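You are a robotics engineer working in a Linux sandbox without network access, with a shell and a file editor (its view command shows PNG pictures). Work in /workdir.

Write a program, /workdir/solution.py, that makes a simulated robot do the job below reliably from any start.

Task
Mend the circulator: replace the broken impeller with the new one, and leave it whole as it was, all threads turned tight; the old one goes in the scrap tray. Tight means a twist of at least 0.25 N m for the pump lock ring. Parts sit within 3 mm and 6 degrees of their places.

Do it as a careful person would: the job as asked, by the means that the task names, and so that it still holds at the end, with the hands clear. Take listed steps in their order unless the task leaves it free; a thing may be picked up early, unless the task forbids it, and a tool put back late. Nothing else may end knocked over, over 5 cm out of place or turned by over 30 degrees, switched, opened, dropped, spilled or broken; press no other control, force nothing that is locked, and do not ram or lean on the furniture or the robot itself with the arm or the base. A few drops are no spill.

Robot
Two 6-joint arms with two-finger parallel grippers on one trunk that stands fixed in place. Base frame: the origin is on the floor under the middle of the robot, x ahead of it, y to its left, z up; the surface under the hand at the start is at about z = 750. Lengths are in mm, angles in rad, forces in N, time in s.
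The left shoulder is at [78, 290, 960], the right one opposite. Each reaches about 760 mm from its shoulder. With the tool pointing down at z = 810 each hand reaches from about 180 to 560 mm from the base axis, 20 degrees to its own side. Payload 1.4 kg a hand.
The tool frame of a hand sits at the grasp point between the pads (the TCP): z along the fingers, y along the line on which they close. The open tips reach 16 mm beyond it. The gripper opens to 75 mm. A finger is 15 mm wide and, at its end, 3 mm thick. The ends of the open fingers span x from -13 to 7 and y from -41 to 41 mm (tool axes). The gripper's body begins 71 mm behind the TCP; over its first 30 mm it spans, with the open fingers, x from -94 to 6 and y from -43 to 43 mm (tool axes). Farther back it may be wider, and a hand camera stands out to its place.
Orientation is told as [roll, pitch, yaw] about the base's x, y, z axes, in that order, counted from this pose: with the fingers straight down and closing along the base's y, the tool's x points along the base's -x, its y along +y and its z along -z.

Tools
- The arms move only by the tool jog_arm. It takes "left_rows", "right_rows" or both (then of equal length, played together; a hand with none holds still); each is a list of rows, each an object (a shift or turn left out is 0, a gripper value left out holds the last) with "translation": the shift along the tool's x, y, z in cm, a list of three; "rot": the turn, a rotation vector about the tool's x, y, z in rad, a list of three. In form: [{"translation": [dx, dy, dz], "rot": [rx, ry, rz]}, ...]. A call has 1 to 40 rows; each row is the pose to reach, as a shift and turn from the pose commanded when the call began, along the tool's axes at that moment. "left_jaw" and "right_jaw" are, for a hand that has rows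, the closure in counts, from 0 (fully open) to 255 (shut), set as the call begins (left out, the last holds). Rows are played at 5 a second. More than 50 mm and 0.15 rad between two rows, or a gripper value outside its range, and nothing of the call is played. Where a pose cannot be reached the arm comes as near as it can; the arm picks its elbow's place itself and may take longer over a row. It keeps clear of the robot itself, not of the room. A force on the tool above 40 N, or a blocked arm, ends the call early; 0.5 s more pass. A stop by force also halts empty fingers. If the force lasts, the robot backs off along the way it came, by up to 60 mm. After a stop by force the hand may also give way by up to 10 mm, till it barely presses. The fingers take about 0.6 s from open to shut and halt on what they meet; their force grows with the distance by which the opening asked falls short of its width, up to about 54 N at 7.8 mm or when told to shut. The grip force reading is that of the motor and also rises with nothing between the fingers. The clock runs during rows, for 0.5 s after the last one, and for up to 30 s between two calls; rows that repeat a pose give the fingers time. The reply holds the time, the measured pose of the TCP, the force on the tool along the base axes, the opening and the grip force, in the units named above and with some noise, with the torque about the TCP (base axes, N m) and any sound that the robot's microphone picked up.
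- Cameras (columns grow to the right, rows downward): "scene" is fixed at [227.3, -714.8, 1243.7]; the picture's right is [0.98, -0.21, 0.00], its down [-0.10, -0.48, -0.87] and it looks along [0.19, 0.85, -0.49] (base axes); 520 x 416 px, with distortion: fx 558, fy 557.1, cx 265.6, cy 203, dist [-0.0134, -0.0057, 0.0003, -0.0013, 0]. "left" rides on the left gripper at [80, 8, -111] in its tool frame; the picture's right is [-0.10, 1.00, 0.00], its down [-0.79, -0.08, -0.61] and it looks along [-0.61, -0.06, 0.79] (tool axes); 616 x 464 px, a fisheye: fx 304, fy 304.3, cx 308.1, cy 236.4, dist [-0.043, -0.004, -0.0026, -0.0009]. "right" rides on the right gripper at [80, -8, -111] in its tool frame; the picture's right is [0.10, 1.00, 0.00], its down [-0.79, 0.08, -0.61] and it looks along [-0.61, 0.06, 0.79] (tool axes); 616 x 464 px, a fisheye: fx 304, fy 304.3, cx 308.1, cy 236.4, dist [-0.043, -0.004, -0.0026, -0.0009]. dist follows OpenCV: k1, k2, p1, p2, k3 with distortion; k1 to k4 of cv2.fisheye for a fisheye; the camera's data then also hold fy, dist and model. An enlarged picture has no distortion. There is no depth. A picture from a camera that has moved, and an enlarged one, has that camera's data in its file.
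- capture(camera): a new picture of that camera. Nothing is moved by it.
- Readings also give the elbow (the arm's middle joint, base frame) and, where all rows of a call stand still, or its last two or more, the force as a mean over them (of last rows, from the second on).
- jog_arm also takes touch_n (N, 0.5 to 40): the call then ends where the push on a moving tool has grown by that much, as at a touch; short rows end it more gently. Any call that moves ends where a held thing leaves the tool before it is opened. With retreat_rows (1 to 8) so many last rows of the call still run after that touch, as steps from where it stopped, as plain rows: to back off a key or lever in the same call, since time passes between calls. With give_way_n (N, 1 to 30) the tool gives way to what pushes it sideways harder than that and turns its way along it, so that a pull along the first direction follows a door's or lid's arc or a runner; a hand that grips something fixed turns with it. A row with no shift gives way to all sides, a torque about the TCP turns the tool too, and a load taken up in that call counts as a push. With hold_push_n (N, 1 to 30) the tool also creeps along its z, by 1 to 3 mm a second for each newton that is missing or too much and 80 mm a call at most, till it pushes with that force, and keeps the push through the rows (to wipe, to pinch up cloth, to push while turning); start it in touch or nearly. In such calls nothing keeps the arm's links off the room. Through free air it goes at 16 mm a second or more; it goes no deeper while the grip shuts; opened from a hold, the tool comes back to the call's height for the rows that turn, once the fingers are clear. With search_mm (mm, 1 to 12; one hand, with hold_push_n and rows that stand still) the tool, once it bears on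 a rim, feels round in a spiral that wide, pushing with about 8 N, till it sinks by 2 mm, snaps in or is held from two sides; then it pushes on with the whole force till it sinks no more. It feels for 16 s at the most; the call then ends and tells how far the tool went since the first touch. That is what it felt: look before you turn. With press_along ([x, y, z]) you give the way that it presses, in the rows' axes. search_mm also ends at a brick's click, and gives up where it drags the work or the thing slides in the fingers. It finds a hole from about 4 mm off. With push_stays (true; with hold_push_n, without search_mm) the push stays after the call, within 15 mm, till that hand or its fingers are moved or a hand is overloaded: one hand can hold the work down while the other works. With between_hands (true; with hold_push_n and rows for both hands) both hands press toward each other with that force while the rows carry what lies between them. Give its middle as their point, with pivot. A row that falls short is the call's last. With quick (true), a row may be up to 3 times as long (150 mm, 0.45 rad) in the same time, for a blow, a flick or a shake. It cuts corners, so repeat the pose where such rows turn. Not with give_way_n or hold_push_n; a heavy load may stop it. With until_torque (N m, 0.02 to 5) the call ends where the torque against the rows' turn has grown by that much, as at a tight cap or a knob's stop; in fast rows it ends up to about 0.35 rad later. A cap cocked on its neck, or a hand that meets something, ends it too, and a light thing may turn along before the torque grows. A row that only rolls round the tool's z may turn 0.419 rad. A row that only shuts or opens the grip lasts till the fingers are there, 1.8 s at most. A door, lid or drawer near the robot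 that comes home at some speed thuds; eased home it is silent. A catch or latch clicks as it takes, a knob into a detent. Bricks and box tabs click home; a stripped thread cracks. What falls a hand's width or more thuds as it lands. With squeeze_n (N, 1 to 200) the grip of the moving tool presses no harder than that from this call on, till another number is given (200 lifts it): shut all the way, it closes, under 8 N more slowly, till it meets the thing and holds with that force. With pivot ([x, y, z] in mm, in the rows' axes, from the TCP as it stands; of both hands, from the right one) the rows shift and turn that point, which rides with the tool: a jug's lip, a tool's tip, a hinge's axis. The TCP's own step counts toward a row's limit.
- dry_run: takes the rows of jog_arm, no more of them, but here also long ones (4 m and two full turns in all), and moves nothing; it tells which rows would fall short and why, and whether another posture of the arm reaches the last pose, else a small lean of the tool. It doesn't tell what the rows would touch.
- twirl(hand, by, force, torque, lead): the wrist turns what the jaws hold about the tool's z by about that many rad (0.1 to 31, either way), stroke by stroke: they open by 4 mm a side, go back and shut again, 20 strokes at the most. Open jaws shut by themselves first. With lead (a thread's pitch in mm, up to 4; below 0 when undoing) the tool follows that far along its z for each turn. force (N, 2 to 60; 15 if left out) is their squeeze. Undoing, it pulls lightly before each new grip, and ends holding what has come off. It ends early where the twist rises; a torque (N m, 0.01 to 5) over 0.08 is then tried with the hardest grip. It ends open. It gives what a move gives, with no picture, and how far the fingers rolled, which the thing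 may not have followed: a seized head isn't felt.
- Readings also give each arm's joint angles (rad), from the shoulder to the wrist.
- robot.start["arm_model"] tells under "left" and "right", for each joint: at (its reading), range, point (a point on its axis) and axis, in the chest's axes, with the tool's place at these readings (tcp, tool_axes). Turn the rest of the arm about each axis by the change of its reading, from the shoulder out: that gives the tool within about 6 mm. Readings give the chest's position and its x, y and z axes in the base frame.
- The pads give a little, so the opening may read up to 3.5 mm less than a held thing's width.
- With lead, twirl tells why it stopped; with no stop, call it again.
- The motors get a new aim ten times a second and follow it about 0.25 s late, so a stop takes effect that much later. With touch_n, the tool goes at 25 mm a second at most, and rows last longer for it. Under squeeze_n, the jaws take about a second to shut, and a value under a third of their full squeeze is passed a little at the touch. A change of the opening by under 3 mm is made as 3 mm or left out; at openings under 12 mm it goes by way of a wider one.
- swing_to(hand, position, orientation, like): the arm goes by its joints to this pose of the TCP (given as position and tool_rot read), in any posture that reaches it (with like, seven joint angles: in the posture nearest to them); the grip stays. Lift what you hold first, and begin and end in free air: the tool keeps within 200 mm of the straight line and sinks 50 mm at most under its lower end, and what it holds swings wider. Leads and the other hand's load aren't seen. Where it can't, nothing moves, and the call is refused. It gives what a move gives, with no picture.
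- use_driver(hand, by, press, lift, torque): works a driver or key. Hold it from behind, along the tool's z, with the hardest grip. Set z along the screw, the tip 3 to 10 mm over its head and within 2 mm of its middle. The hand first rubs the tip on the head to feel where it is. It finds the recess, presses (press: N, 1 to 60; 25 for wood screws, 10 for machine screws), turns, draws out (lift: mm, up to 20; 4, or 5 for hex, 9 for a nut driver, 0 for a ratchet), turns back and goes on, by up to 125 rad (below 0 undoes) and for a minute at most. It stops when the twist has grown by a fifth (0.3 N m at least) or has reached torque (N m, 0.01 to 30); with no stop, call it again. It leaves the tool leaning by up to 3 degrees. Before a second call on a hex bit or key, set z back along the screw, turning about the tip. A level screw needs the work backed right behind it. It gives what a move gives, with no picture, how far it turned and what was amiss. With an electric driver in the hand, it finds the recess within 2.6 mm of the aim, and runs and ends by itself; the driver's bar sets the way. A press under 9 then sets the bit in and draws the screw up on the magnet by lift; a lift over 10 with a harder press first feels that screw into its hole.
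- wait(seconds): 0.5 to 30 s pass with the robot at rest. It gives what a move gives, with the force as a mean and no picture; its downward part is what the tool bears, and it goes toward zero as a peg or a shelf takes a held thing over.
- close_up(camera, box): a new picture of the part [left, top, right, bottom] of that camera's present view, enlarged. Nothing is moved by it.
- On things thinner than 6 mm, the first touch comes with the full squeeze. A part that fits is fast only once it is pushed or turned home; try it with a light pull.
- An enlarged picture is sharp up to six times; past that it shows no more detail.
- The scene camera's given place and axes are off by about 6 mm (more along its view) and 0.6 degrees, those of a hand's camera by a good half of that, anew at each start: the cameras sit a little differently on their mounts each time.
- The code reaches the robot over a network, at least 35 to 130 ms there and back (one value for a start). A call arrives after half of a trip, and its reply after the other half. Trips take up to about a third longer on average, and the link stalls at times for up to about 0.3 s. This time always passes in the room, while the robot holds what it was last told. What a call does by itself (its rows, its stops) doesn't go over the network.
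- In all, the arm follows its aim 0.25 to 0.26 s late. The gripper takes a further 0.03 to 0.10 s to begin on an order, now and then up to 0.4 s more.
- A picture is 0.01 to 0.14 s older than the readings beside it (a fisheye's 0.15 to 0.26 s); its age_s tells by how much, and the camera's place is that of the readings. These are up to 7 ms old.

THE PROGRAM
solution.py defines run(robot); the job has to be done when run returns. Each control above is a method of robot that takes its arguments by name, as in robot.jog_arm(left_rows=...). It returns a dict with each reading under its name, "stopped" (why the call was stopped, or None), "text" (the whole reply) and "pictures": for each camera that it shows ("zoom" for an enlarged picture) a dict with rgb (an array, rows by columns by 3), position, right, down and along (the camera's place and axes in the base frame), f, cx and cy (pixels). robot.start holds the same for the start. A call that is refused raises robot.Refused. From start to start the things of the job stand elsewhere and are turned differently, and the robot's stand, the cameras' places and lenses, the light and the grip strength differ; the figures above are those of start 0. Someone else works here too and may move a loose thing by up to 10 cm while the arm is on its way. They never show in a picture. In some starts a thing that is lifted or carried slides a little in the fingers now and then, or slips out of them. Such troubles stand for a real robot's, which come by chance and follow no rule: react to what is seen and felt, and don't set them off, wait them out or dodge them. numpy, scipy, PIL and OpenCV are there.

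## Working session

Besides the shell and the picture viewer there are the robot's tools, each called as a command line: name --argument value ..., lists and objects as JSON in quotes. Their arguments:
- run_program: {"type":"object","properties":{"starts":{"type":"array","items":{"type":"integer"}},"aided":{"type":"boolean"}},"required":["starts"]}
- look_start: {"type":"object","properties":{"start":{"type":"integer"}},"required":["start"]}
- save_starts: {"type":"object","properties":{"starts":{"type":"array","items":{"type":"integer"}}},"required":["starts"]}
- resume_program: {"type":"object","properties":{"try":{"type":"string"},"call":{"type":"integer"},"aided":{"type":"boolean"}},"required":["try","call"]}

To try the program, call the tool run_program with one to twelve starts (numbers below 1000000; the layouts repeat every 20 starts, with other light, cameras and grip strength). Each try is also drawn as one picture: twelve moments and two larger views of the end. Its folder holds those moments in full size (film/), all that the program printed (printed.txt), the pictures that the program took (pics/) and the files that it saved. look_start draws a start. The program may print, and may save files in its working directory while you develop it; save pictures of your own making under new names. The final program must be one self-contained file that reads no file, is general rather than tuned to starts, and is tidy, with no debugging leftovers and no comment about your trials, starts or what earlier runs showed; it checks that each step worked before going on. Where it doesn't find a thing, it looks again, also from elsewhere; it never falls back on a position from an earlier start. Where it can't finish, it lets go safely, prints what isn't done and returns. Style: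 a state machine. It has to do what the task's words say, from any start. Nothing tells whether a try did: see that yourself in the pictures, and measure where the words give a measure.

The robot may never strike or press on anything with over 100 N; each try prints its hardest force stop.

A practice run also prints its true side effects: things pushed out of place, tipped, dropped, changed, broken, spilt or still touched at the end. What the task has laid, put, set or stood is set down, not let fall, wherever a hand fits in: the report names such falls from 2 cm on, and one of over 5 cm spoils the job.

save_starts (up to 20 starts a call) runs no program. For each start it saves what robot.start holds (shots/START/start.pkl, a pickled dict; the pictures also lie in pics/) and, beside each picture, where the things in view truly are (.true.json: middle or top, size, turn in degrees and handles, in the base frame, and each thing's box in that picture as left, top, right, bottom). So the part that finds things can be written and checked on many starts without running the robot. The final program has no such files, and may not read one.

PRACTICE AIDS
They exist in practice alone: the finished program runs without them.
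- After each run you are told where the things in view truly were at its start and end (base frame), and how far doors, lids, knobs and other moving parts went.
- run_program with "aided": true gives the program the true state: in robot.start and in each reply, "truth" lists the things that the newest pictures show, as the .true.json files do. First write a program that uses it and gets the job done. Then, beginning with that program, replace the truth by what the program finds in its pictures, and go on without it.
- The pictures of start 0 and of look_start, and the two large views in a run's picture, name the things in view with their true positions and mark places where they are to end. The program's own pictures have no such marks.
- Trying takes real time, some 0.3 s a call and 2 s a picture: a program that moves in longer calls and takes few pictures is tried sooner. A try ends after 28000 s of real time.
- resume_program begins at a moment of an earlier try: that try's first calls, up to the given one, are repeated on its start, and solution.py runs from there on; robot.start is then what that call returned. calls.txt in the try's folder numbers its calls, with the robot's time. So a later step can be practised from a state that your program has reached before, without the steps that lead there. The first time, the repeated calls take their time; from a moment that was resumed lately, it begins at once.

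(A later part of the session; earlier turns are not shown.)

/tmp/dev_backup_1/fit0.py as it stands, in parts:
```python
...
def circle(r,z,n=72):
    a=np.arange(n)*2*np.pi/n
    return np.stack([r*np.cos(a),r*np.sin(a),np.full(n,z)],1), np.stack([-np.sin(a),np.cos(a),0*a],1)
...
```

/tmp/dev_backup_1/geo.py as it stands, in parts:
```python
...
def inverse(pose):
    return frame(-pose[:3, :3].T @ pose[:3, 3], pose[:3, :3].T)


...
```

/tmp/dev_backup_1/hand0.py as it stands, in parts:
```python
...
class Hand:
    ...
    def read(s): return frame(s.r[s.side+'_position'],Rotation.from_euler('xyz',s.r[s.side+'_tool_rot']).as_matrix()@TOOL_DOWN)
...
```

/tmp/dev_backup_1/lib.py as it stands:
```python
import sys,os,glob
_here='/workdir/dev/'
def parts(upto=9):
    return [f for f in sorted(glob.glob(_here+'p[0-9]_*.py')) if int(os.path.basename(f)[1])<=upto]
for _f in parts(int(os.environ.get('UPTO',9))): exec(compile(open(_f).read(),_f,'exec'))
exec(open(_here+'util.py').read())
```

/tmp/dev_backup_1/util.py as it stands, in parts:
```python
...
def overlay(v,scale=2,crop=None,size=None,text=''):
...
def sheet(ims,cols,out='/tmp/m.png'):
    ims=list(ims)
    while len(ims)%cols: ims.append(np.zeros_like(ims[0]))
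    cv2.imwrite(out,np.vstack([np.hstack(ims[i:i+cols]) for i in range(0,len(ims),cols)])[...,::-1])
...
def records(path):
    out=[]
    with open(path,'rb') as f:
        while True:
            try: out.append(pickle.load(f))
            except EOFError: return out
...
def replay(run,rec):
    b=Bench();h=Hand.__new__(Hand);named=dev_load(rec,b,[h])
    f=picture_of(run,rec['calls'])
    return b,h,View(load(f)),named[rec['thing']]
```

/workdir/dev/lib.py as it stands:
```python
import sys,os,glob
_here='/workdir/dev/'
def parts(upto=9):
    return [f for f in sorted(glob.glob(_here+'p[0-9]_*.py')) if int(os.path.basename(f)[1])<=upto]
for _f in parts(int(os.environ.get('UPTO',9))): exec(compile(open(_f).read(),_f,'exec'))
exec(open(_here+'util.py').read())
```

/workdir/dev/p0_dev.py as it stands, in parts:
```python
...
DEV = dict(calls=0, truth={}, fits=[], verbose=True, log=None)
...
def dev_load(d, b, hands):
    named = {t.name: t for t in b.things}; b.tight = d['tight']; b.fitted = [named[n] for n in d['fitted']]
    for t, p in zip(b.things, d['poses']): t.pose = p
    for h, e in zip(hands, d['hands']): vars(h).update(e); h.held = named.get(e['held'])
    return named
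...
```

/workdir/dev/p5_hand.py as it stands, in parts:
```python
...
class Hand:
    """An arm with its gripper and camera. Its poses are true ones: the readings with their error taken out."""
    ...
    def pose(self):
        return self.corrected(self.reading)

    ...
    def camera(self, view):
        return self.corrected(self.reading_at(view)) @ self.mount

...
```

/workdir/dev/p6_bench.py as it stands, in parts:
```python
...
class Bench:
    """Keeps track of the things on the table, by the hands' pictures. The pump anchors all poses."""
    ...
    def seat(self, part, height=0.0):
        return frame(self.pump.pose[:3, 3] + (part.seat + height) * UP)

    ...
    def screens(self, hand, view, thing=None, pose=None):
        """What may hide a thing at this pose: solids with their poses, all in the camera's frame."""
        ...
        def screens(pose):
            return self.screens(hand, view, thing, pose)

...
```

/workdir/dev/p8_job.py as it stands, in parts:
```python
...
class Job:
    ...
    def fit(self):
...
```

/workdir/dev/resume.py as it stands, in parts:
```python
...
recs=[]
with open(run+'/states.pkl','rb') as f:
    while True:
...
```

```bash
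cd /workdir; cat > /tmp/lg.sh <<'E'
#!/bin/bash
# lg.sh run from to
sed -n "$2,$3p" /workdir/runs/$1/log.txt | python3 -c "
import sys,re,ast
for l in sys.stdin:
    l=l.rstrip()
    if l.strip().startswith('truth'):
        t=ast.literal_eval(l.strip()[6:]); l='      T '+' '.join('%s %s y%d t%d'%(n,[int(x) for x in c],y,ti) for n,c,y,ti in t if n in '${4:-motor new cover ring}'.split())
    l=re.sub(r'stopped in row (\d+) \(\w+ hand\): ',r'STOP\1 ',l).replace('the force on the tool changed by as much as was asked; the commanded pose now lies on the row\'s line, as far along as the tool got','touch')
    print(l[:260])
"
E
chmod +x /tmp/lg.sh; /tmp/lg.sh 020_start21 275 300 "motor new"; /tmp/lg.sh 020_start23 579 620 "motor cover ring"
```

```text
      #180 t319 l 2  at [477.6 114.9 869. ] miss [-0.6 -0.   0.5] [0.1 0.2 0.1] F [0.4, 0.1, -0.4] T [0.01, -0.02, 0.01] gap 12.8 lee 0.40
      #181 t320 l 2  at [478.5 114.7 867. ] miss [ 0.3 -0.2 -0.5] [-0.2 -0.4 -0.2] F [-0.6, -0.8, -0.3] T [0.04, -0.03, 0.03] gap 12.8 lee 0.41
   fit 50 (050) pump 0.86 414
   fit 51 (051) new impeller 0.91 126
   look new impeller from pump [ 0.64  0.77 85.35] tilt [-0.85  0.34] in tool [ 3.15  0.24 31.04] error [ 2.79  1.27 -0.36] [-0.43  0.12  2.44]
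      T motor [476, 116, 792] y-82 t0 new [478, 117, 849] y75 t0
      #184 t323 l 12 {'touch_n': 4} at [477.6 115.8 862.9] miss [-1.5 -0.1 27.3] [-0.1 -0.1 -0. ] F [0.5, 0.3, -0.1] T [0.0, 0.02, -0.07] gap 12.8 lee 0.42 STOP4 touch
      #185 t326 l 11 {'touch_n': 4} at [477.2 116.5 846.4] miss [-0.4  0.7 10.8] [ 0.   0.2 -0.1] F [-0.3, 0.5, 1.0] T [-0.02, 0.05, -0.01] gap 12.8 lee 0.44 STOP11 touch
      #186 t327 l 5 {'touch_n': 4} at [477.2 116.5 846.2] miss [ 0.   0.  10.6] [-0.   0.1 -0.1] F [0.0, 0.0, 0.1] T [0.02, 0.02, -0.02] gap 12.8 lee 0.44 STOP5 touch
   fit 52 (052) pump 0.89 424
   fit 53 (053) new impeller 0.94 65
   look new impeller from pump [-0.7   0.61 65.14] tilt [-0.88  0.3 ] in tool [ 2.64  0.38 31.55] error [ 2.9   0.39 -0.05] [-0.3   0.26  2.37]
      T motor [476, 116, 792] y-82 t0 new [476, 117, 829] y75 t0
      #189 t330 l 3 {'squeeze_n': 200, 'left_jaw': 167} at [477.5 115.8 846.5] miss [0.2 0.2 0. ] [0. 0. 0.] F [-0.8, 0.2, -0.3] T [0.0, 0.02, -0.09] gap 25.8 lee 0.44
      #190 t332 l 6  at [476.7 116.  887.7] miss [-0.8  0.2 -4.7] [0.1 0.3 0. ] F [-0.5, 0.3, 0.3] T [0.01, -0.03, 0.01] gap 25.8 lee 0.38
   fit 54 (054) pump 0.9 441
   fit 55 (054) new impeller 0.82 89
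   look new impeller from pump [-2.98  0.62 67.25] tilt [-0.49  0.1 ] in tool [11.29 -0.22 69.44] error [ 2.13  0.54 -0.26] [-0.2   0.18  2.46]
      T motor [476, 116, 792] y-82 t0 new [476, 117, 828] y75 t0
== CHOOSE new impeller call 191 t332
== TAKE new impeller call 191 t332
   plan left 0.2 0.0
      #192 t334 l 3  at [475.1 114.9 893.9] miss [-0.6 -0.9  1.5] [-0.1 -0.1 -0.1] F [-3.0, 1.5, -1.4] T [-0.02, -0.03, 0.01] gap 25.8 lee 0.38
   fit 56 (056) pump 0.9 444
   fit 57 (056) new impeller 0.79 86
   look new impeller from pump [-3.15  0.63 67.69] tilt [-0.35 -0.01] in tool [13.14  1.26 74.1 ] error [ 3.07  0.56 -1.3 ] [-0.32  0.05  2.54]
== TIGHTEN None call 385 t629
      #386 t630 r 3 {'squeeze_n': 200, 'right_jaw': 255} at [417.7 -14.1 841.4] miss [ 0.3  0.3 -0.1] [ 0.  -0.1  0.1] F [1.5, 2.0, 1.4] T [-0.48, 0.11, -0.03] gap 58.3 lee 0.44
      #387 t632 r 4  at [417.8 -14.2 841.3] miss [ 0.1 -0.2 -0.1] [-0.1 -0.2  1.9] F [0.5, 1.0, 0.3] T [-0.28, 0.05, 0.2] gap 58.3 lee 0.44
      #388 t633 r 4  at [417.7 -14.1 841.4] miss [-0.1 -0.   0.1] [0.1 0.3 0.6] F [1.0, 0.9, 0.4] T [-0.13, 0.11, 0.37] gap 58.3 lee 0.44
      #389 t634 r 4  at [417.4 -14.  841.4] miss [-0.3 -0.   0. ] [-0.1  0.3  0.4] F [0.4, -1.6, 0.2] T [0.4, -0.08, 0.41] gap 58.3 lee 0.43
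      #390 t636 r 4  at [417.4 -14.2 841.3] miss [ 0.  -0.3 -0.1] [ 0.1 -0.   0.9] F [1.8, 0.1, 1.1] T [0.05, 0.03, 0.55] gap 58.3 lee 0.43
   twists [0.0, 0.2, 0.37, 0.41, 0.55]
      #391 t637 r 3 {'squeeze_n': 200, 'right_jaw': 0} at [417.1 -12.8 840.3] miss [-0.3  1.4 -1. ] [ 0.3 -0.1 -3.4] F [0.7, 0.5, 0.4] T [-0.01, 0.01, 0.0] gap 74.9 lee 0.44
      #392 t639 r 8  at [416.5 -14.1 904.3] miss [-0.6 -1.3 -3.7] [-0.4  0.3 -0.3] F [0.1, 0.3, 0.1] T [0.01, -0.01, -0.03] gap 74.9 lee 0.34
   fit 116 (116) pump 0.92 387
   fit 117 (116) lock ring 0.93 154
   look lock ring from pump [-0.13 -0.11 70.3 ] tilt [-0.02 -0.19] in tool [12.27  0.38 83.45] error [ 6.82 -5.33 -2.73] [-2.39 -0.23 -0.26]
      T motor [413, -13, 792] y-84 t0 cover [413, -13, 841] y-72 t0 ring [413, -13, 828] y-31 t0
== CHOOSE None call 393 t639
== INSPECT None call 393 t639
   fit 118 (118) pump 0.92 387
   fit 119 (118) lock ring 0.93 155
   look lock ring from pump [-0.16 -0.09 70.32] tilt [ 0.02 -0.15] in tool [12.35  0.36 83.39] error [ 6.88 -5.29 -2.75] [-2.4  -0.23 -0.25]
      T motor [413, -13, 792] y-84 t0 cover [413, -13, 841] y-72 t0 ring [413, -13, 828] y-31 t0
   fit 120 (120) pump 0.91 384
   fit 121 (120) cover 0.58 128
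   fit 122 (120) cover 0.73 64
   look cover from pump [17.34 -3.81 57.07] tilt [-6.52  6.86] in tool [-2.6  -1.52 99.69] error [ 6.9  -5.28 -2.83] [-2.39 -0.23 -0.24]
      T motor [413, -13, 792] y-84 t0 cover [413, -13, 841] y-72 t0 ring [413, -13, 828] y-31 t0
   plan right 0.2 0.0
      #396 t644 r 3 {'squeeze_n': 200, 'right_jaw': 167} at [418.1 -12.8 907.3] miss [1.1 0.2 2.8] [-0.  -0.2 -0.2] F [0.3, 0.1, 0.4] T [0.0, -0.01, -0.04] gap 25.9 lee 0.33
      #397 t647 r 10  at [ 489.1 -198.3  908.5] miss [-0.5 -0.5  0.5] [-0.5 -0.2 -0.2] F [0.2, 0.2, -0.1] T [-0.02, -0.06, 0.01] gap 25.9 lee 0.43
   fit 123 (123) old impeller 0.9 171
   look old impeller from pump [  75.38 -186.64    1.85] tilt [-1.26  0.8 ] in tool [ 28.26   1.99 154.2 ] error [ 6.9  -5.28 -2.83] [-2.39 -0.23 -0.24]
      T motor [413, -13, 792] y-84 t0 cover [413, -13, 841] y-72 t0 ring [413, -13, 828] y-31 t0
   fit 124 (124) scrap tray 0.98 250
   look scrap tray from pump [  69.82 -185.37    0.16] tilt [2.99 2.15] in tool [ 34.06   3.28 154.57] error [ 6.9  -5.28 -2.83] [-2.39 -0.23 -0.24]
      T motor [413, -13, 792] y-84 t0 cover [413, -13, 841] y-72 t0 ring [413, -13, 828] y-31 t0
== CHOOSE None call 399 t647
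== UNSCREW lock ring call 399 t647
   plan right 0.2 0.0
      #400 t650 r 3 {'squeeze_n': 200, 'right_jaw': 0} at [ 489.5 -197.4  909.3] miss [0.4 0.9 0.8] [ 0.4 -0.   0.3] F [-0.3, -0.5, -0.1] T [0.02, 0.03, -0.01] gap 74.9 lee 0.43
      #401 t652 r 10  at [418.4 -13.4 908.5] miss [0.8 0.1 0.5] [ 0.3 -0.2  0.3] F [-1.2, -0.7, -0.6] T [0.01, -0.01, 0.02] gap 74.9 lee 0.34
   fit 125 (125) pump 0.9 377
   fit 126 (125) lock ring 0.84 152
   look lock ring from pump [-0.17 -0.06 70.35] tilt [-0.   -0.19] in tool [15.73 -0.12 87.06] error [ 6.99 -5.85 -2.5 ] [-2.41 -0.2  -0.32]
      T motor [413, -13, 792] y-84 t0 cover [413, -13, 841] y-72 t0 ring [413, -13, 828] y-31 t0
```

```bash
cd /workdir; cat > /tmp/fitstat.py <<'E'
import sys,glob,re,ast
for run in sorted(glob.glob('/workdir/runs/%s_*'%sys.argv[1])):
    L=open(run+'/log.txt').read().split('\n');i=0
    while i<len(L):
        if L[i].startswith('== FIT'):
            name=' '.join(L[i].split()[2:4]);j=i+1;s='';touched=False;last=''
            while j<len(L) and not L[j].startswith('=='):
                l=L[j]
                if 'touch_n' in l:
                    if not touched: s+=' |%s L'%last
                    touched=True
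                elif 'search_mm' in l: s+=' SEARCH'+('+' if 'it sank' in l else '-')+re.search(r'touch: (\[[^]]*\])',l).group(1)*1 if 'first touch' in l else ' SEARCH?';touched=False
                elif l.strip().startswith('look'):
                    m=re.search(r'from pump \[([^]]*)\]',l).group(1).split();last='(%.1f,%.1f,%.0f)'%tuple(map(float,m))
                    if touched: s+=last;touched=False;last=''
                elif 'TROUBLE' in l: s+=l
                j+=1
            print(run[-7:],name[:8],s,'end',last);i=j
        else: i+=1
E
python3 /tmp/fitstat.py 020
```

```text
start21 new impe  |(0.6,0.8,85) L(-0.7,0.6,65) end (-3.0,0.6,67)
start21 new impe  |(0.7,0.4,88) L(-0.6,0.3,65) end (-2.5,0.1,67)
start21 new impe  |(-0.1,1.7,92) L(1.4,0.5,64) end (-1.8,-0.2,67)
start21 new impe  |(0.4,0.9,86) L(-1.0,0.5,65) end (-3.0,0.4,67)
start21 new impe  |(0.7,1.0,94) L(-0.3,0.5,65) end (-2.2,0.4,67)
start21 new impe  |(-0.7,0.4,86) L(-0.2,0.0,65) end (-1.9,-0.0,67)
start21 new impe  |(1.3,0.4,97) L(-0.9,0.6,66) end (-2.9,0.5,67)
start21 new impe  |(0.6,0.2,87) L(-0.6,0.5,65) end (-2.0,0.0,67)
start21 new impe  |(0.5,-0.1,93) L(-0.2,0.6,82) SEARCH-[0.1, 0.3, 0.0] | L(-0.9,0.1,65) end (-3.2,0.4,68)
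start21 new impe  |(1.3,0.7,94) L(-0.8,-0.2,65) end (-3.0,-0.0,67)
start21 new impe  |(-0.1,0.5,84) L(-0.8,0.4,65) end (-3.4,0.4,68)
start21 new impe  |(0.7,-0.1,86) L(-0.2,0.6,65) end (-2.1,0.1,67)
start21 new impe  |(-0.3,0.5,89) L(-0.0,-0.2,65) end (-1.7,-0.2,66)
start21 cover ca  |(-0.3,0.3,84) L(-0.5,1.0,74) end (-0.7,0.5,74)
start22 new impe  |(1.7,-0.3,96) L(1.0,0.0,84) |(0.1,0.3,90) L(-0.9,-0.3,65) end (-2.7,-0.5,66)
start22 new impe  |(-0.0,-0.6,85) L(-0.7,-0.3,65) end (-2.3,-0.3,66)
start22 cover ca  |(-0.3,-0.8,82) L(-0.1,-0.7,75) end (-0.3,-0.7,74)
start22 lock rin  |(0.8,-1.5,92) L(-0.3,0.0,84) SEARCH-[-0.2, -0.5, -4.7] | L(-0.1,-0.0,78) end (-0.3,0.2,77)
start23 new impe  |(0.8,-1.2,88) L(-0.4,0.6,65) end (-1.7,-0.2,66)
start23 cover ca  |(-0.2,-0.5,82) L(-0.1,-0.2,75) end (-0.3,-0.3,74)
start23 lock rin  |(0.5,0.3,92) L(0.1,1.4,83) |(0.1,-0.1,85) L(-0.3,-0.3,82) SEARCH-[0.1, 0.2, -0.2] | L(-0.5,-0.1,78) end (0.1,-0.0,77)
start27 new impe  |(-0.8,1.1,88) L(-1.0,0.6,65) end (-2.7,0.6,67)
start27 new impe  |(-0.4,-0.5,87) L(-0.9,0.3,65) end (-2.8,0.4,67)
start27 new impe  |(0.9,0.6,93) L(-0.4,0.6,65) end (-2.6,0.7,67)
start27 new impe  |(-0.1,-0.1,88) L(-0.2,0.6,65) end (-2.7,0.7,67)
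start27 new impe  |(0.5,-0.1,93) L(1.8,0.1,85) |(0.1,1.1,89) L(-0.3,-0.4,65) end (-4.7,-0.3,70)
start27 new impe  |(0.4,0.8,89) L(-0.7,0.6,65) end (-2.3,0.6,67)
start27 new impe  |(-2.1,-0.8,87) L(-1.3,0.6,65) end (-2.8,0.2,67)
start27 new impe  |(-1.1,-1.0,87) L(-0.9,0.4,65) end (-3.1,0.7,67)
start27 new impe  |(-0.1,1.0,86) L(-0.7,0.6,65) end (-3.5,0.7,68)
start27 new impe  |(0.6,1.2,87) L(-0.4,-0.0,66) end (-2.9,0.4,67)
start27 new impe  |(0.8,1.1,88) L(-0.9,0.3,65) end (-3.3,0.5,68)
start27 new impe  |(0.5,0.1,87) L(-1.0,0.3,65) end (-2.5,0.0,67)
start27 new impe  |(0.4,0.7,88) L(-0.6,0.6,65) end (-3.2,0.7,68)
start27 new impe  |(1.0,1.0,87) L(-0.8,0.7,65) end (-3.2,0.7,68)
start28 new impe  |(0.0,-0.3,87) L(-0.6,0.8,65) end (-3.2,0.9,68)
start28 new impe  |(0.2,1.3,95) L(-1.4,0.7,66) end (-4.0,0.8,69)
start28 new impe  |(-0.5,-0.0,87) L(-0.8,0.7,65) end (-3.9,0.8,69)
start28 new impe  |(1.4,0.5,97) L(-1.8,0.9,66) end (-3.7,0.8,68)
start28 new impe  |(0.8,0.1,87) L(0.1,0.2,65) end (-3.2,0.4,68)
start28 new impe  |(0.3,0.7,86) L(-0.7,0.7,65) end (-3.6,0.8,68)
start28 new impe  |(1.0,1.2,88) L(2.0,-1.5,86) |(-0.5,-0.5,88) L(-1.0,0.6,66) end (-4.2,0.8,69)
start28 new impe  |(0.3,1.2,84) L(-0.9,0.4,65) end (-3.7,0.6,68)
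start28 new impe  |(-0.6,-0.6,85) L(-0.7,0.5,65) end (-4.0,0.6,68)
start28 new impe  |(1.4,0.7,93) L(-0.6,0.8,66) end (-3.4,0.3,68)
start28 new impe  |(0.2,-0.2,88) L(-0.1,0.4,64) end (-3.5,0.3,68)
start28 new impe  |(0.1,-0.3,88) L(-0.3,0.6,65) end (-3.5,0.9,68)
start28 new impe  |(0.8,0.0,87) L(0.7,0.3,65) end (-3.4,0.5,68)
start28 new impe  |(0.6,0.6,88) L(-0.1,0.3,64) end (-3.5,0.9,68)
_start5 new impe  |(0.9,-1.4,95) L(-0.8,0.3,83) |(-0.5,0.1,87) L(-0.6,0.6,65) end (-2.8,0.6,67)
_start5 new impe  |(0.6,0.7,87) L(-0.5,0.4,83) SEARCH-[0.1, 0.0, -0.4] | L(0.8,0.3,65) end (-2.5,0.5,66)
_start5 new impe  |(-0.2,1.1,87) L(1.2,-1.4,85) |(-0.2,0.3,86) L(-0.5,0.6,65) end (-2.2,0.6,66)
_start5 cover ca  |(0.1,-0.4,81) L(-0.2,0.2,75) end (0.1,-0.2,74)
_start5 lock rin  |(0.3,-0.3,85) L(0.9,-0.2,86) |(0.1,0.0,86) L(0.5,-0.1,83) SEARCH+[-1.8, 0.3, -6.0] | L(-0.5,-0.3,79) end (0.0,0.1,77)
```

```bash
cd /workdir; python3 dev/mont.py /tmp/m.png 3 460 runs/020_start21/fit_054.jpg runs/020_start28/fit_05[0-9].jpg 2>&1 | tail -1; grep -n "fit 5[0-9] " runs/020_start28/log.txt | head -12; ls runs/020_start28/fit_05*; cat dev/mont.py
```

```text
281:   fit 50 (050) pump 0.93 455
282:   fit 51 (051) new impeller 0.87 118
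288:   fit 52 (052) pump 0.89 433
289:   fit 53 (053) new impeller 0.87 118
294:   fit 54 (054) pump 0.9 429
295:   fit 55 (055) new impeller 0.92 61
300:   fit 56 (056) pump 0.94 464
301:   fit 57 (056) new impeller 0.81 90
308:   fit 58 (058) pump 0.96 475
309:   fit 59 (058) new impeller 0.82 89
runs/020_start28/fit_050.jpg
runs/020_start28/fit_051.jpg
runs/020_start28/fit_052.jpg
runs/020_start28/fit_053.jpg
runs/020_start28/fit_054.jpg
runs/020_start28/fit_055.jpg
runs/020_start28/fit_056.jpg
runs/020_start28/fit_058.jpg
import sys,cv2,numpy as np
# usage: mont.py out cols size files...
out=sys.argv[1];cols=int(sys.argv[2]);sz=int(sys.argv[3])
ims=[]
for f in sys.argv[4:]:
    im=cv2.imread(f);h,w=im.shape[:2];k=sz/max(h,w)
    im=cv2.resize(im,(int(w*k),int(h*k)),interpolation=cv2.INTER_AREA)
    c=np.zeros((sz,sz,3),np.uint8);c[:im.shape[0],:im.shape[1]]=im
    cv2.putText(c,f.split('/')[-1][:-4],(3,14),0,0.5,(0,0,255),1);ims.append(c)
while len(ims)%cols: ims.append(np.zeros_like(ims[0]))
cv2.imwrite(out,np.vstack([np.hstack(ims[i:i+cols]) for i in range(0,len(ims),cols)]))
```

```bash
cd /workdir; cat > /tmp/t23.py <<'E'
exec(open('/workdir/dev/lib.py').read())
DEV['save']=False; DEV['log']=open('/dev/null','w')
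ims=[]
for run in ['020_start28','020_start21','020_start5']:
    run='/workdir/runs/'+run
    recs=[r for r in records(run+'/looks.pkl') if r['thing']=='new impeller' and 'new impeller' in r['fitted']]
    for rec in (recs[0],recs[3] if len(recs)>3 else recs[-1]):
        b,h,v,th=replay(run,rec);g=inverse(h.camera(v))@b.seat(th);scr=b.screens(h,v,th,g)
        f=v.fit(th.solids,g,scr,(.3,.3,.3,.005,.005,.005),4);v.debug=f.debug
        ims.append(overlay(v,5,90,460,'%.2f %s'%(f.share,(h.camera(v)@f.pose-b.seat(th))[:3,3].round(1))))
sheet(ims,3)
E
python3 /tmp/t23.py
```

```text
(no output)
```

View /tmp/m.png

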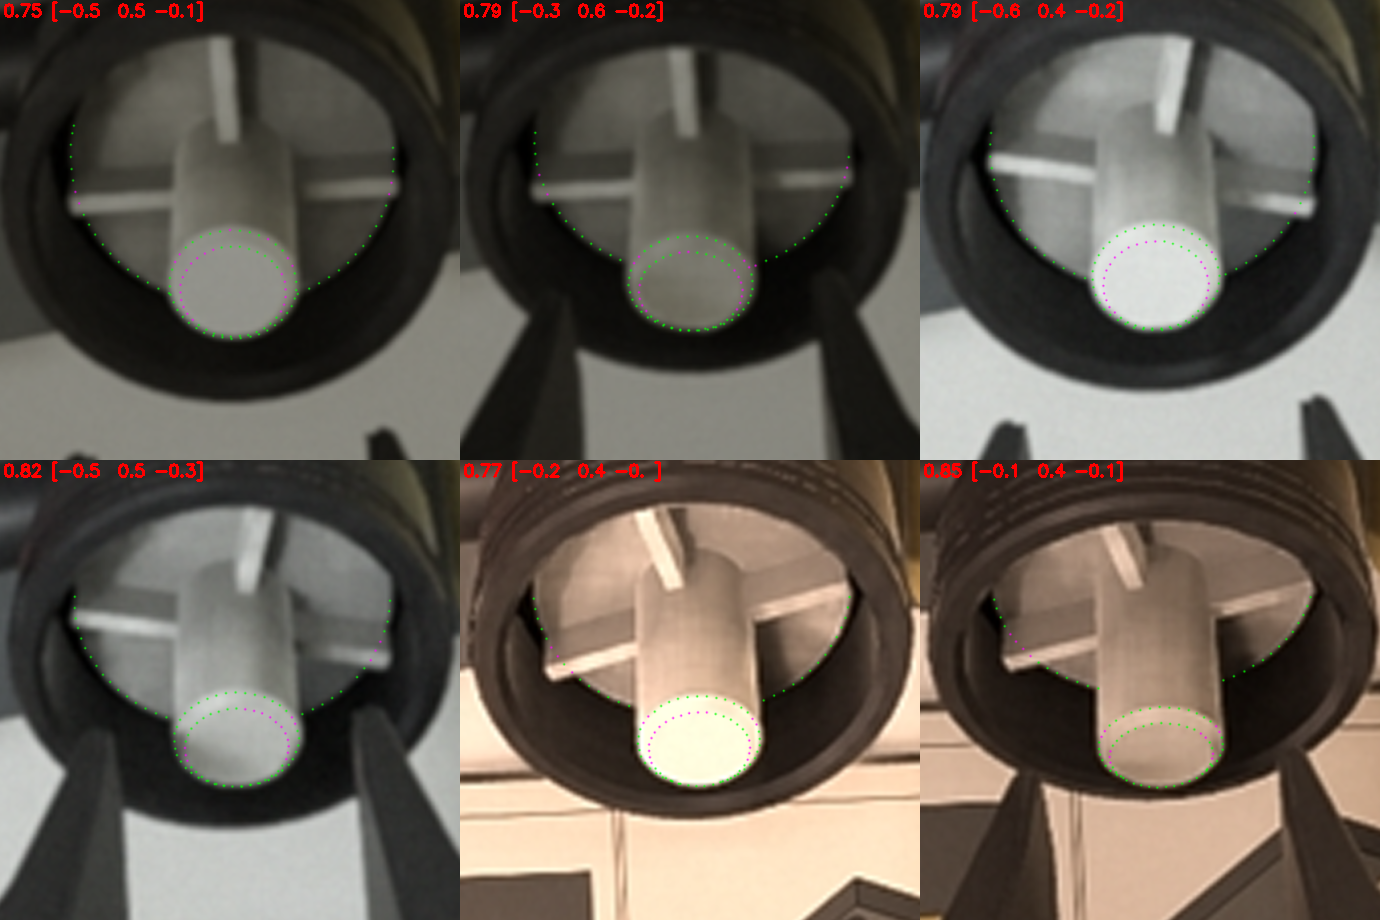

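```bash
cd /workdir; for s in 22 23 5; do a=$(grep -n "== FIT lock" runs/020_start$s/log.txt | head -1 | cut -d: -f1); b=$(grep -n "== SCREW_DOWN" runs/020_start$s/log.txt | head -1 | cut -d: -f1); echo "=== $s"; /tmp/lg.sh 020_start$s $((a+18)) $b "cover ring" | grep -v "  fit" | cut -c1-235; done
```

```text
=== 22
      #330 t498 r 2  at [458.2  -9.1 861.7] miss [0.8 0.3 1.5] [ 0.1  0.  -0.1] F [-0.2, -0.6, 0.6] T [-0.03, 0.02, 0.02] gap 58.6 lee 0.38
      #331 t499 r 2  at [457.   -9.7 858.2] miss [-0.4 -0.3 -1. ] [ 0.1  0.1 -0. ] F [-0.5, -0.5, -0.3] T [0.01, -0.01, 0.02] gap 58.6 lee 0.39
      #332 t500 r 2  at [456.7  -9.4 858.1] miss [-0.7  0.  -0.1] [-0.2 -0.1 -0.1] F [0.0, -0.8, -0.9] T [-0.01, -0.01, 0.01] gap 58.6 lee 0.39
      #333 t501 r 2  at [457.9  -8.9 858.4] miss [0.5 0.5 1.2] [ 0.  -0.1  0. ] F [-0.2, -0.9, 0.1] T [-0.03, 0.04, -0.01] gap 58.6 lee 0.39
      #334 t502 r 2  at [458.1  -8.2 857.2] miss [0.7 1.2 1. ] [ 0.2 -0.3 -0.1] F [-0.2, -0.8, 0.8] T [-0.03, -0.02, -0.03] gap 58.6 lee 0.39
      #335 t503 r 7 {'touch_n': 4} at [457.6  -9.7 855.6] miss [-0.5 -1.5 16.3] [0. 0. 0.] F [-1.0, 0.2, 0.7] T [-0.04, 0.01, -0.03] gap 58.6 lee 0.40 STOP4 touch
      #336 t505 r 7 {'touch_n': 4} at [457.2  -9.3 855.1] miss [-0.4  0.4 15.8] [0. 0. 0.] F [-0.8, -0.3, 0.0] T [0.0, 0.02, 0.04] gap 58.6 lee 0.40 STOP3 touch
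   look lock ring from pump [-0.33  0.04 84.13] tilt [-0.47  0.11] in tool [ 3.97  0.21 20.93] error [ 6.81 -4.13 -4.71] [-0.47  2.54  1.79]
      T cover [453, -13, 841] y-97 t0 ring [453, -13, 842] y-16 t1
      #339 t524 r 2 {'hold_push_n': 8, 'search_mm': 2.5, 'press_along': [0.30035055613462286, 0.010037439966760356, 0.953776070798873]} at [457.1  -7.7 847.4] miss [ 0.3  1.1 -7.9] [0.7 0.3 0.3] F [-5.1, -3.1, 7.9] T [-0.01, -0.51, -0.
      #340 t525 r 2  at [456.7  -7.9 848.7] miss [  6.9   4.2 -10. ] [ 0.8 -0.6 -0.7] F [2.5, -0.9, 5.9] T [0.02, 0.61, 0.01] gap 58.6 lee 0.43
      #341 t526 r 2  at [456.9  -8.5 848.9] miss [-3.4  0.7 -8.2] [ 0.1  0.1 -0.1] F [0.2, -1.6, 0.2] T [0.02, 0.16, -0.01] gap 58.6 lee 0.43
      #342 t527 r 5 {'touch_n': 4} at [457.9  -9.2 849.4] miss [ 1.  -0.7 10.5] [-0.1  0.1 -0.1] F [-0.1, 0.0, 1.4] T [0.01, -0.14, 0.03] gap 58.6 lee 0.42 STOP2 touch
   look lock ring from pump [-0.07 -0.01 78.42] tilt [-0.37 -0.32] in tool [ 4.25  0.35 20.21] error [ 6.14 -3.88 -5.19] [-0.45  2.37  1.79]
      T cover [454, -13, 841] y-98 t0 ring [453, -13, 836] y-17 t0
      #345 t532 r 16 {'until_torque': 0.3} at [458.2  -5.3 847.6] miss [ 2.5 -0.4  5.5] [ 0.5 -0.8 -0.1] F [-2.8, -2.9, 0.9] T [0.52, -0.43, 0.01] gap 58.6 lee 0.31
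      #346 t534 r 3 {'squeeze_n': 200, 'right_jaw': 0} at [456.8  -6.1 844. ] miss [-1.4 -0.8 -3.6] [-0.4  0.5 -0.1] F [-1.3, -0.2, 0.0] T [0.0, 0.0, 0.0] gap 74.6 lee 0.30
      #347 t536 r 7  at [456.6  -4.9 907.4] miss [-0.2  1.2 -0.6] [0.  0.  0.3] F [-2.3, -2.2, 0.1] T [-0.01, 0.0, 0.0] gap 74.6 lee 0.15
   look lock ring from pump [-0.28  0.18 77.15] tilt [-0.22  0.08] in tool [20.28  2.69 78.37] error [ 1.61 -2.   -4.7 ] [-1.01  3.2   1.13]
      T cover [454, -13, 841] y-98 t0 ring [453, -13, 835] y-132 t0
== CHOOSE lock ring call 348 t536
== SCREW_DOWN None call 348 t536
=== 23
      #270 t430 r 2  at [420.  -15.4 859.9] miss [-0.6  0.2 -0.4] [-0.2  0.2 -0.3] F [-0.5, 0.8, -0.4] T [-0.01, 0.02, 0.0] gap 58.3 lee 0.41
      #271 t431 r 2  at [420.9 -16.1 858.7] miss [ 0.3 -0.5 -0.6] [-0.1  0.2 -0. ] F [-0.8, 0.2, 0.2] T [-0.02, 0.0, -0.03] gap 58.3 lee 0.41
      #272 t432 r 2  at [420.6 -14.6 857.5] miss [ 0.   1.  -0.8] [0.1 0.  0.1] F [0.8, 1.2, 0.5] T [-0.01, 0.03, 0.05] gap 58.3 lee 0.41
      #273 t432 r 2  at [419.8 -16.  855.9] miss [-0.8 -0.4 -1.4] [-0.1  0.2  0. ] F [0.2, 0.2, -0.9] T [0.0, 0.0, 0.0] gap 58.3 lee 0.42
      #274 t434 r 2  at [419.8 -15.9 856.2] miss [-0.8 -0.3 -0.1] [-0.1  0.2  0. ] F [-0.2, 0.4, -0.8] T [0.01, -0.01, 0.01] gap 58.3 lee 0.42
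      #275 t435 r 7 {'touch_n': 4} at [421.4 -15.3 855.1] miss [ 1.6  0.6 15.7] [ 0.4 -0.5 -0. ] F [2.3, 1.0, 0.0] T [-0.01, 0.02, 0.02] gap 58.3 lee 0.42 STOP5 touch
   look lock ring from pump [ 0.07  1.41 83.49] tilt [-0.3  -0.35] in tool [ 2.46  0.48 21.38] error [ 5.86 -7.31 -3.19] [-2.63 -0.14 -2.17]
      T cover [415, -14, 841] y-69 t0 ring [416, -12, 842] y-18 t1
      #278 t438 r 2  at [419.7 -14.7 859.7] miss [-1.  -0.7 -3.2] [-0.4  0.4 -0.1] F [0.1, 0.2, -0.2] T [-0.02, -0.02, -0.01] gap 58.3 lee 0.41
      #279 t439 r 2  at [420.7 -14.9 860.9] miss [0.1 0.7 0.7] [-0.  -0.   0.1] F [-0.1, -0.7, -1.0] T [-0.03, -0.02, 0.02] gap 58.3 lee 0.41
      #280 t440 r 2  at [420.4 -15.3 859.8] miss [-0.2  0.3  0.6] [-0.   0.1  0.2] F [0.0, 1.7, -0.1] T [0.02, 0.01, -0.03] gap 58.3 lee 0.41
      #281 t441 r 2  at [420.1 -15.6 856.8] miss [-0.5  0.  -1.4] [ 0.1  0.  -0.3] F [1.0, 0.3, -0.2] T [0.01, 0.03, 0.01] gap 58.3 lee 0.42
   look lock ring from pump [-0.94 -0.21 85.6 ] tilt [ 0.15 -0.19] in tool [ 2.49  0.38 21.27] error [ 5.5  -7.18 -3.07] [-2.62 -0.07 -2.08]
      T cover [415, -14, 841] y-69 t0 ring [415, -14, 843] y-18 t1
      #284 t444 r 2  at [421.1 -15.4 856.4] miss [ 0.6  0.2 -0.8] [ 0.1 -0.2 -0.1] F [-0.1, -0.1, -0.4] T [0.01, -0.03, 0.0] gap 58.3 lee 0.42
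   look lock ring from pump [ 0.15 -0.14 85.24] tilt [-0.18 -0.19] in tool [ 2.75  0.6  21.24] error [ 5.37 -7.02 -2.91] [-2.59 -0.1  -2.12]
      T cover [415, -14, 841] y-69 t0 ring [416, -14, 843] y-18 t1
      #287 t447 r 7 {'touch_n': 4} at [420.7 -15.4 853.9] miss [-0.3 -0.2 14.6] [ 0.1 -0.   0. ] F [-2.2, -0.6, -0.6] T [0.0, -0.02, -0.02] gap 58.3 lee 0.43 STOP4 touch
      #288 t448 r 6 {'touch_n': 4} at [419.8 -15.6 853.3] miss [-0.9 -0.2 14. ] [-0.1  0.2  0. ] F [-0.6, 0.4, -0.4] T [-0.02, 0.02, 0.01] gap 58.3 lee 0.43 STOP3 touch
   look lock ring from pump [-0.34 -0.35 82.28] tilt [ 0.07 -0.1 ] in tool [ 2.49  0.36 21.29] error [ 5.9  -6.99 -2.57] [-2.73  0.04 -2.08]
      T cover [415, -14, 841] y-69 t0 ring [415, -14, 840] y-18 t1
      #291 t468 r 2 {'hold_push_n': 8, 'search_mm': 2.5, 'press_along': [0.2033421597481063, -0.002232316793349121, 0.9791051949768782]} at [419.8 -13.7 847.6] miss [-0.5  1.9 -6. ] [-0.4  0.1 -1. ] F [-2.4, -3.8, 9.0] T [-0.17, 0.13, 
      #292 t469 r 2  at [420.4 -14.9 848.4] miss [  4.    4.2 -12.1] [ 0.4 -0.4  0.8] F [-2.1, 0.0, 4.7] T [-0.11, 0.15, -0.03] gap 58.3 lee 0.44
      #293 t470 r 2  at [419.6 -14.1 849.1] miss [ 2.2  0.8 -6. ] [ 0.2 -0.2  0. ] F [2.2, 0.2, 3.5] T [-0.03, 0.45, 0.02] gap 58.3 lee 0.44
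      #294 t470 r 2  at [420.2 -14.8 849.2] miss [-2.5 -1.  -4.9] [-0.3  0.3  0. ] F [-2.6, 0.1, -1.8] T [0.0, -0.5, -0.01] gap 58.3 lee 0.43
      #295 t472 r 2  at [419.5 -13.9 849.5] miss [3.  0.8 2.9] [ 0.2 -0.4  0.2] F [3.0, 1.1, 0.5] T [0.04, 0.44, 0.03] gap 58.3 lee 0.44
      #296 t473 r 5 {'touch_n': 4} at [419.7 -14.  850. ] miss [ 0.2 -0.1 10.7] [ 0.3 -0.1  0. ] F [3.8, 3.1, 0.2] T [-0.09, 0.21, 0.0] gap 58.3 lee 0.44 STOP3 touch
   look lock ring from pump [-0.45 -0.08 77.76] tilt [-0.4  -0.47] in tool [ 3.14  0.39 21.15] error [ 6.39 -7.85 -3.5 ] [-2.82  0.14 -2.19]
      T cover [415, -14, 841] y-70 t0 ring [415, -14, 836] y-20 t0
      #299 t479 r 19 {'until_torque': 0.3} at [417.5 -15.  846.8] miss [-2.8 -3.3  4.7] [-0.5  0.2  0.5] F [-0.5, -0.7, 2.9] T [0.01, -0.03, 0.01] gap 58.3 lee 0.23
      #300 t480 r 3 {'squeeze_n': 200, 'right_jaw': 0} at [417.6 -14.8 844.6] miss [ 0.1  0.2 -2.2] [-0.1 -0.  -0.4] F [-0.5, -0.6, -0.3] T [0.0, 0.0, 0.03] gap 74.9 lee 0.23
      #301 t482 r 7  at [418.9 -13.9 902.5] miss [ 1.3  0.9 -5.5] [-0.  -0.  -0.2] F [-0.1, 0.9, 0.3] T [-0.01, -0.04, 0.04] gap 74.9 lee 0.16
   look lock ring from pump [ 0.11 -0.01 76.85] tilt [0.31 0.33] in tool [13.27 -1.98 75.25] error [ 8.9  -2.89 -2.83] [-2.6  -0.44 -1.89]
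      T cover [415, -14, 841] y-70 t0 ring [415, -14, 835] y-163 t0
== CHOOSE lock ring call 302 t482
== SCREW_DOWN None call 302 t482
=== 5
      #399 t600 l 2  at [485.1  34.3 860.5] miss [-0.4 -0.   1.4] [-0.1 -0.   0.1] F [0.7, -0.4, -0.8] T [0.03, 0.01, 0.0] gap 58.4 lee 0.32
      #400 t602 l 2  at [485.3  34.6 858.8] miss [-0.2  0.3  0.7] [-0.2 -0.1  0.2] F [0.0, -0.2, 0.1] T [0.01, 0.01, -0.02] gap 58.4 lee 0.32
      #401 t602 l 2  at [486.7  33.7 857.4] miss [ 1.2 -0.6  0.3] [-0.2 -0.2 -0.3] F [0.4, 0.3, -0.2] T [0.02, 0.01, 0.03] gap 58.4 lee 0.32
      #402 t604 l 2  at [485.   34.7 855.5] miss [-0.5  0.4 -0.6] [ 0.3 -0.   0.1] F [-1.3, 1.2, -0.6] T [0.02, -0.03, 0.03] gap 58.4 lee 0.32
      #403 t604 l 2  at [486.   34.  854.3] miss [ 0.5 -0.3 -0.8] [-0.1  0.2  0.2] F [0.6, -0.4, -0.2] T [-0.04, 0.01, -0.01] gap 58.4 lee 0.32
   look lock ring from pump [ 0.31 -0.29 84.86] tilt [-0.79 -0.52] in tool [ 5.36  0.16 19.18] error [-0.56 -7.75  5.46] [ 0.57 -4.29 -1.56]
      T cover [486, 34, 841] y-75 t0 ring [487, 34, 842] y74 t0
      #406 t608 l 7 {'touch_n': 4} at [485.7  32.5 855.9] miss [-0.5 -1.7 18.6] [-0.  -0.1 -0.2] F [1.7, -1.4, -1.5] T [0.02, 0.01, -0.02] gap 58.4 lee 0.32 STOP4 touch
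   look lock ring from pump [ 0.89 -0.2  85.98] tilt [-0.87 -0.53] in tool [ 4.83  0.57 19.77] error [ 0.01 -6.69  5.13] [ 0.63 -4.25 -1.45]
      T cover [486, 34, 841] y-75 t0 ring [487, 34, 843] y74 t0
      #409 t611 l 2  at [485.   36.5 856.6] miss [-1.3  2.9 -6.9] [0.4 0.5 0.2] F [-0.2, 0.3, -0.2] T [0.02, -0.01, 0.02] gap 58.4 lee 0.32
      #410 t612 l 2  at [487.5  33.1 862.3] miss [ 1.3 -1.6  4. ] [-0.2 -0.4  0. ] F [-1.3, 0.9, 0.9] T [-0.03, 0.0, 0.0] gap 58.4 lee 0.30
      #411 t613 l 2  at [486.5  33.8 859. ] miss [ 0.3 -0.9  1.7] [-0.  -0.3  0.1] F [0.4, 0.1, 0.6] T [-0.03, 0.0, 0.02] gap 58.4 lee 0.31
      #412 t614 l 2  at [485.1  35.7 855. ] miss [-1.1  1.  -1.3] [-0.1  0.4 -0.3] F [0.8, 0.2, 0.4] T [-0.03, -0.03, 0.0] gap 58.4 lee 0.32
      #413 t615 l 2  at [486.4  35.  855.7] miss [0.2 0.3 0.4] [0.2 0.2 0. ] F [-0.5, 1.5, 0.3] T [-0.01, -0.01, 0.0] gap 58.4 lee 0.31
   look lock ring from pump [ 0.13  0.01 86.37] tilt [ 0.11 -0.19] in tool [ 5.14  0.34 19.61] error [-0.3  -7.39  5.42] [ 0.63 -4.39 -1.53]
      T cover [486, 34, 841] y-75 t0 ring [487, 34, 844] y74 t1
      #416 t618 l 8 {'touch_n': 4} at [486.5  34.2 853.3] miss [ 0.4 -0.1 15.9] [-0.  -0.1 -0.1] F [0.0, -0.3, -1.3] T [0.0, -0.01, 0.03] gap 58.4 lee 0.31 STOP3 touch
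      #417 t619 l 7 {'touch_n': 4} at [486.9  34.5 852.9] miss [ 0.4  0.3 15.5] [-0.  -0.1 -0. ] F [-0.4, 0.1, -0.2] T [-0.01, -0.02, 0.0] gap 58.4 lee 0.31 STOP3 touch
   look lock ring from pump [ 0.52 -0.13 83.23] tilt [-0.01 -0.13] in tool [ 5.4   0.35 19.44] error [-0.48 -7.57  5.36] [ 0.64 -4.29 -1.57]
      T cover [486, 34, 841] y-75 t0 ring [487, 34, 840] y74 t1
      #420 t625 l 2 {'hold_push_n': 8, 'search_mm': 2.5, 'press_along': [0.48380199277283725, -0.0005177085158216434, 0.8751773327542969]} at [485.1  33.7 845.8] miss [-1.6 -0.6 -7.1] [ 0.8 -1.7 -0.6] F [1.6, -1.8, 1.0] T [0.36, 0.35, 
      #421 t626 l 5 {'touch_n': 4} at [485.1  33.6 845.8] miss [ 0.  -0.1 10. ] [ 0.   0.  -0.2] F [1.0, 0.6, -0.4] T [0.13, 0.13, 0.06] gap 58.4 lee 0.35 STOP4 touch
   look lock ring from pump [-0.54 -0.26 78.7 ] tilt [-1.14 -0.61] in tool [ 4.75  0.42 17.17] error [ 0.06 -6.99  5.5 ] [ 0.54 -4.2  -1.27]
      T cover [486, 34, 841] y-75 t0 ring [486, 34, 836] y73 t0
      #424 t632 l 14 {'until_torque': 0.3} at [486.1  37.5 846.3] miss [-2.4 -4.5  7.1] [-0.7 -0.3  0.2] F [-1.3, -1.6, 1.6] T [0.18, 0.16, 0.04] gap 58.4 lee 0.45
      #425 t633 l 3 {'squeeze_n': 200, 'left_jaw': 0} at [486.7  38.9 841.1] miss [ 0.6  1.4 -5.2] [ 0.2  0.4 -0.1] F [-0.4, 0.7, 0.1] T [-0.05, 0.03, -0.03] gap 74.9 lee 0.45
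      #426 t635 l 8  at [486.2  41.3 900.9] miss [-0.5  2.4 -7.1] [0.3 0.6 0.1] F [-0.1, 0.0, 0.1] T [0.0, -0.01, 0.01] gap 74.9 lee 0.37
   look lock ring from pump [ 0.02  0.1  77.14] tilt [-0.11  0.4 ] in tool [28.17 -0.77 66.2 ] error [ 3.19 -1.44  3.02] [ 0.45 -4.23 -0.97]
      T cover [486, 34, 841] y-75 t0 ring [486, 34, 835] y-30 t0
== CHOOSE lock ring call 427 t635
== SCREW_DOWN None call 427 t635
```

```bash
cd /workdir; cat > /tmp/t24.py <<'E'
exec(open('/workdir/dev/lib.py').read())
ims=[]
for run in sys.argv[1:]:
    recs=[r for r in records('/workdir/runs/'+run+'/states.pkl') if r['state'] in('PARK',)]
    for r in recs[:3]:
        b=Bench();hs=[Hand.__new__(Hand),Hand.__new__(Hand)];dev_load(r,b,hs)
        b.bare=np.unpackbits(r['bare'])[:b.bare.size].reshape(b.bare.shape)>0
        room=b.room(b.ring)
        im=np.dstack([b.bare*120,b.bare*120+(room>45)*120,b.bare*120]).astype(np.uint8)
        im=cv2.resize(im[::-1,::-1],None,fx=2,fy=2,interpolation=0)
        for t in b.things:
            if t.pose is not None: cv2.circle(im,(int((460-t.pose[1,3])/2),int((680-t.pose[0,3])/2)),int(t.size[1]/4),(255,0,0),1)
        cv2.putText(im,'%s %d'%(run,r['calls']),(3,14),0,.5,(255,255,0),1);ims.append(im)
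sheet(ims,3)
E
python3 /tmp/t24.py 020_start23 020_start21 020_start28 020_start5
```

```text
(no output)
```

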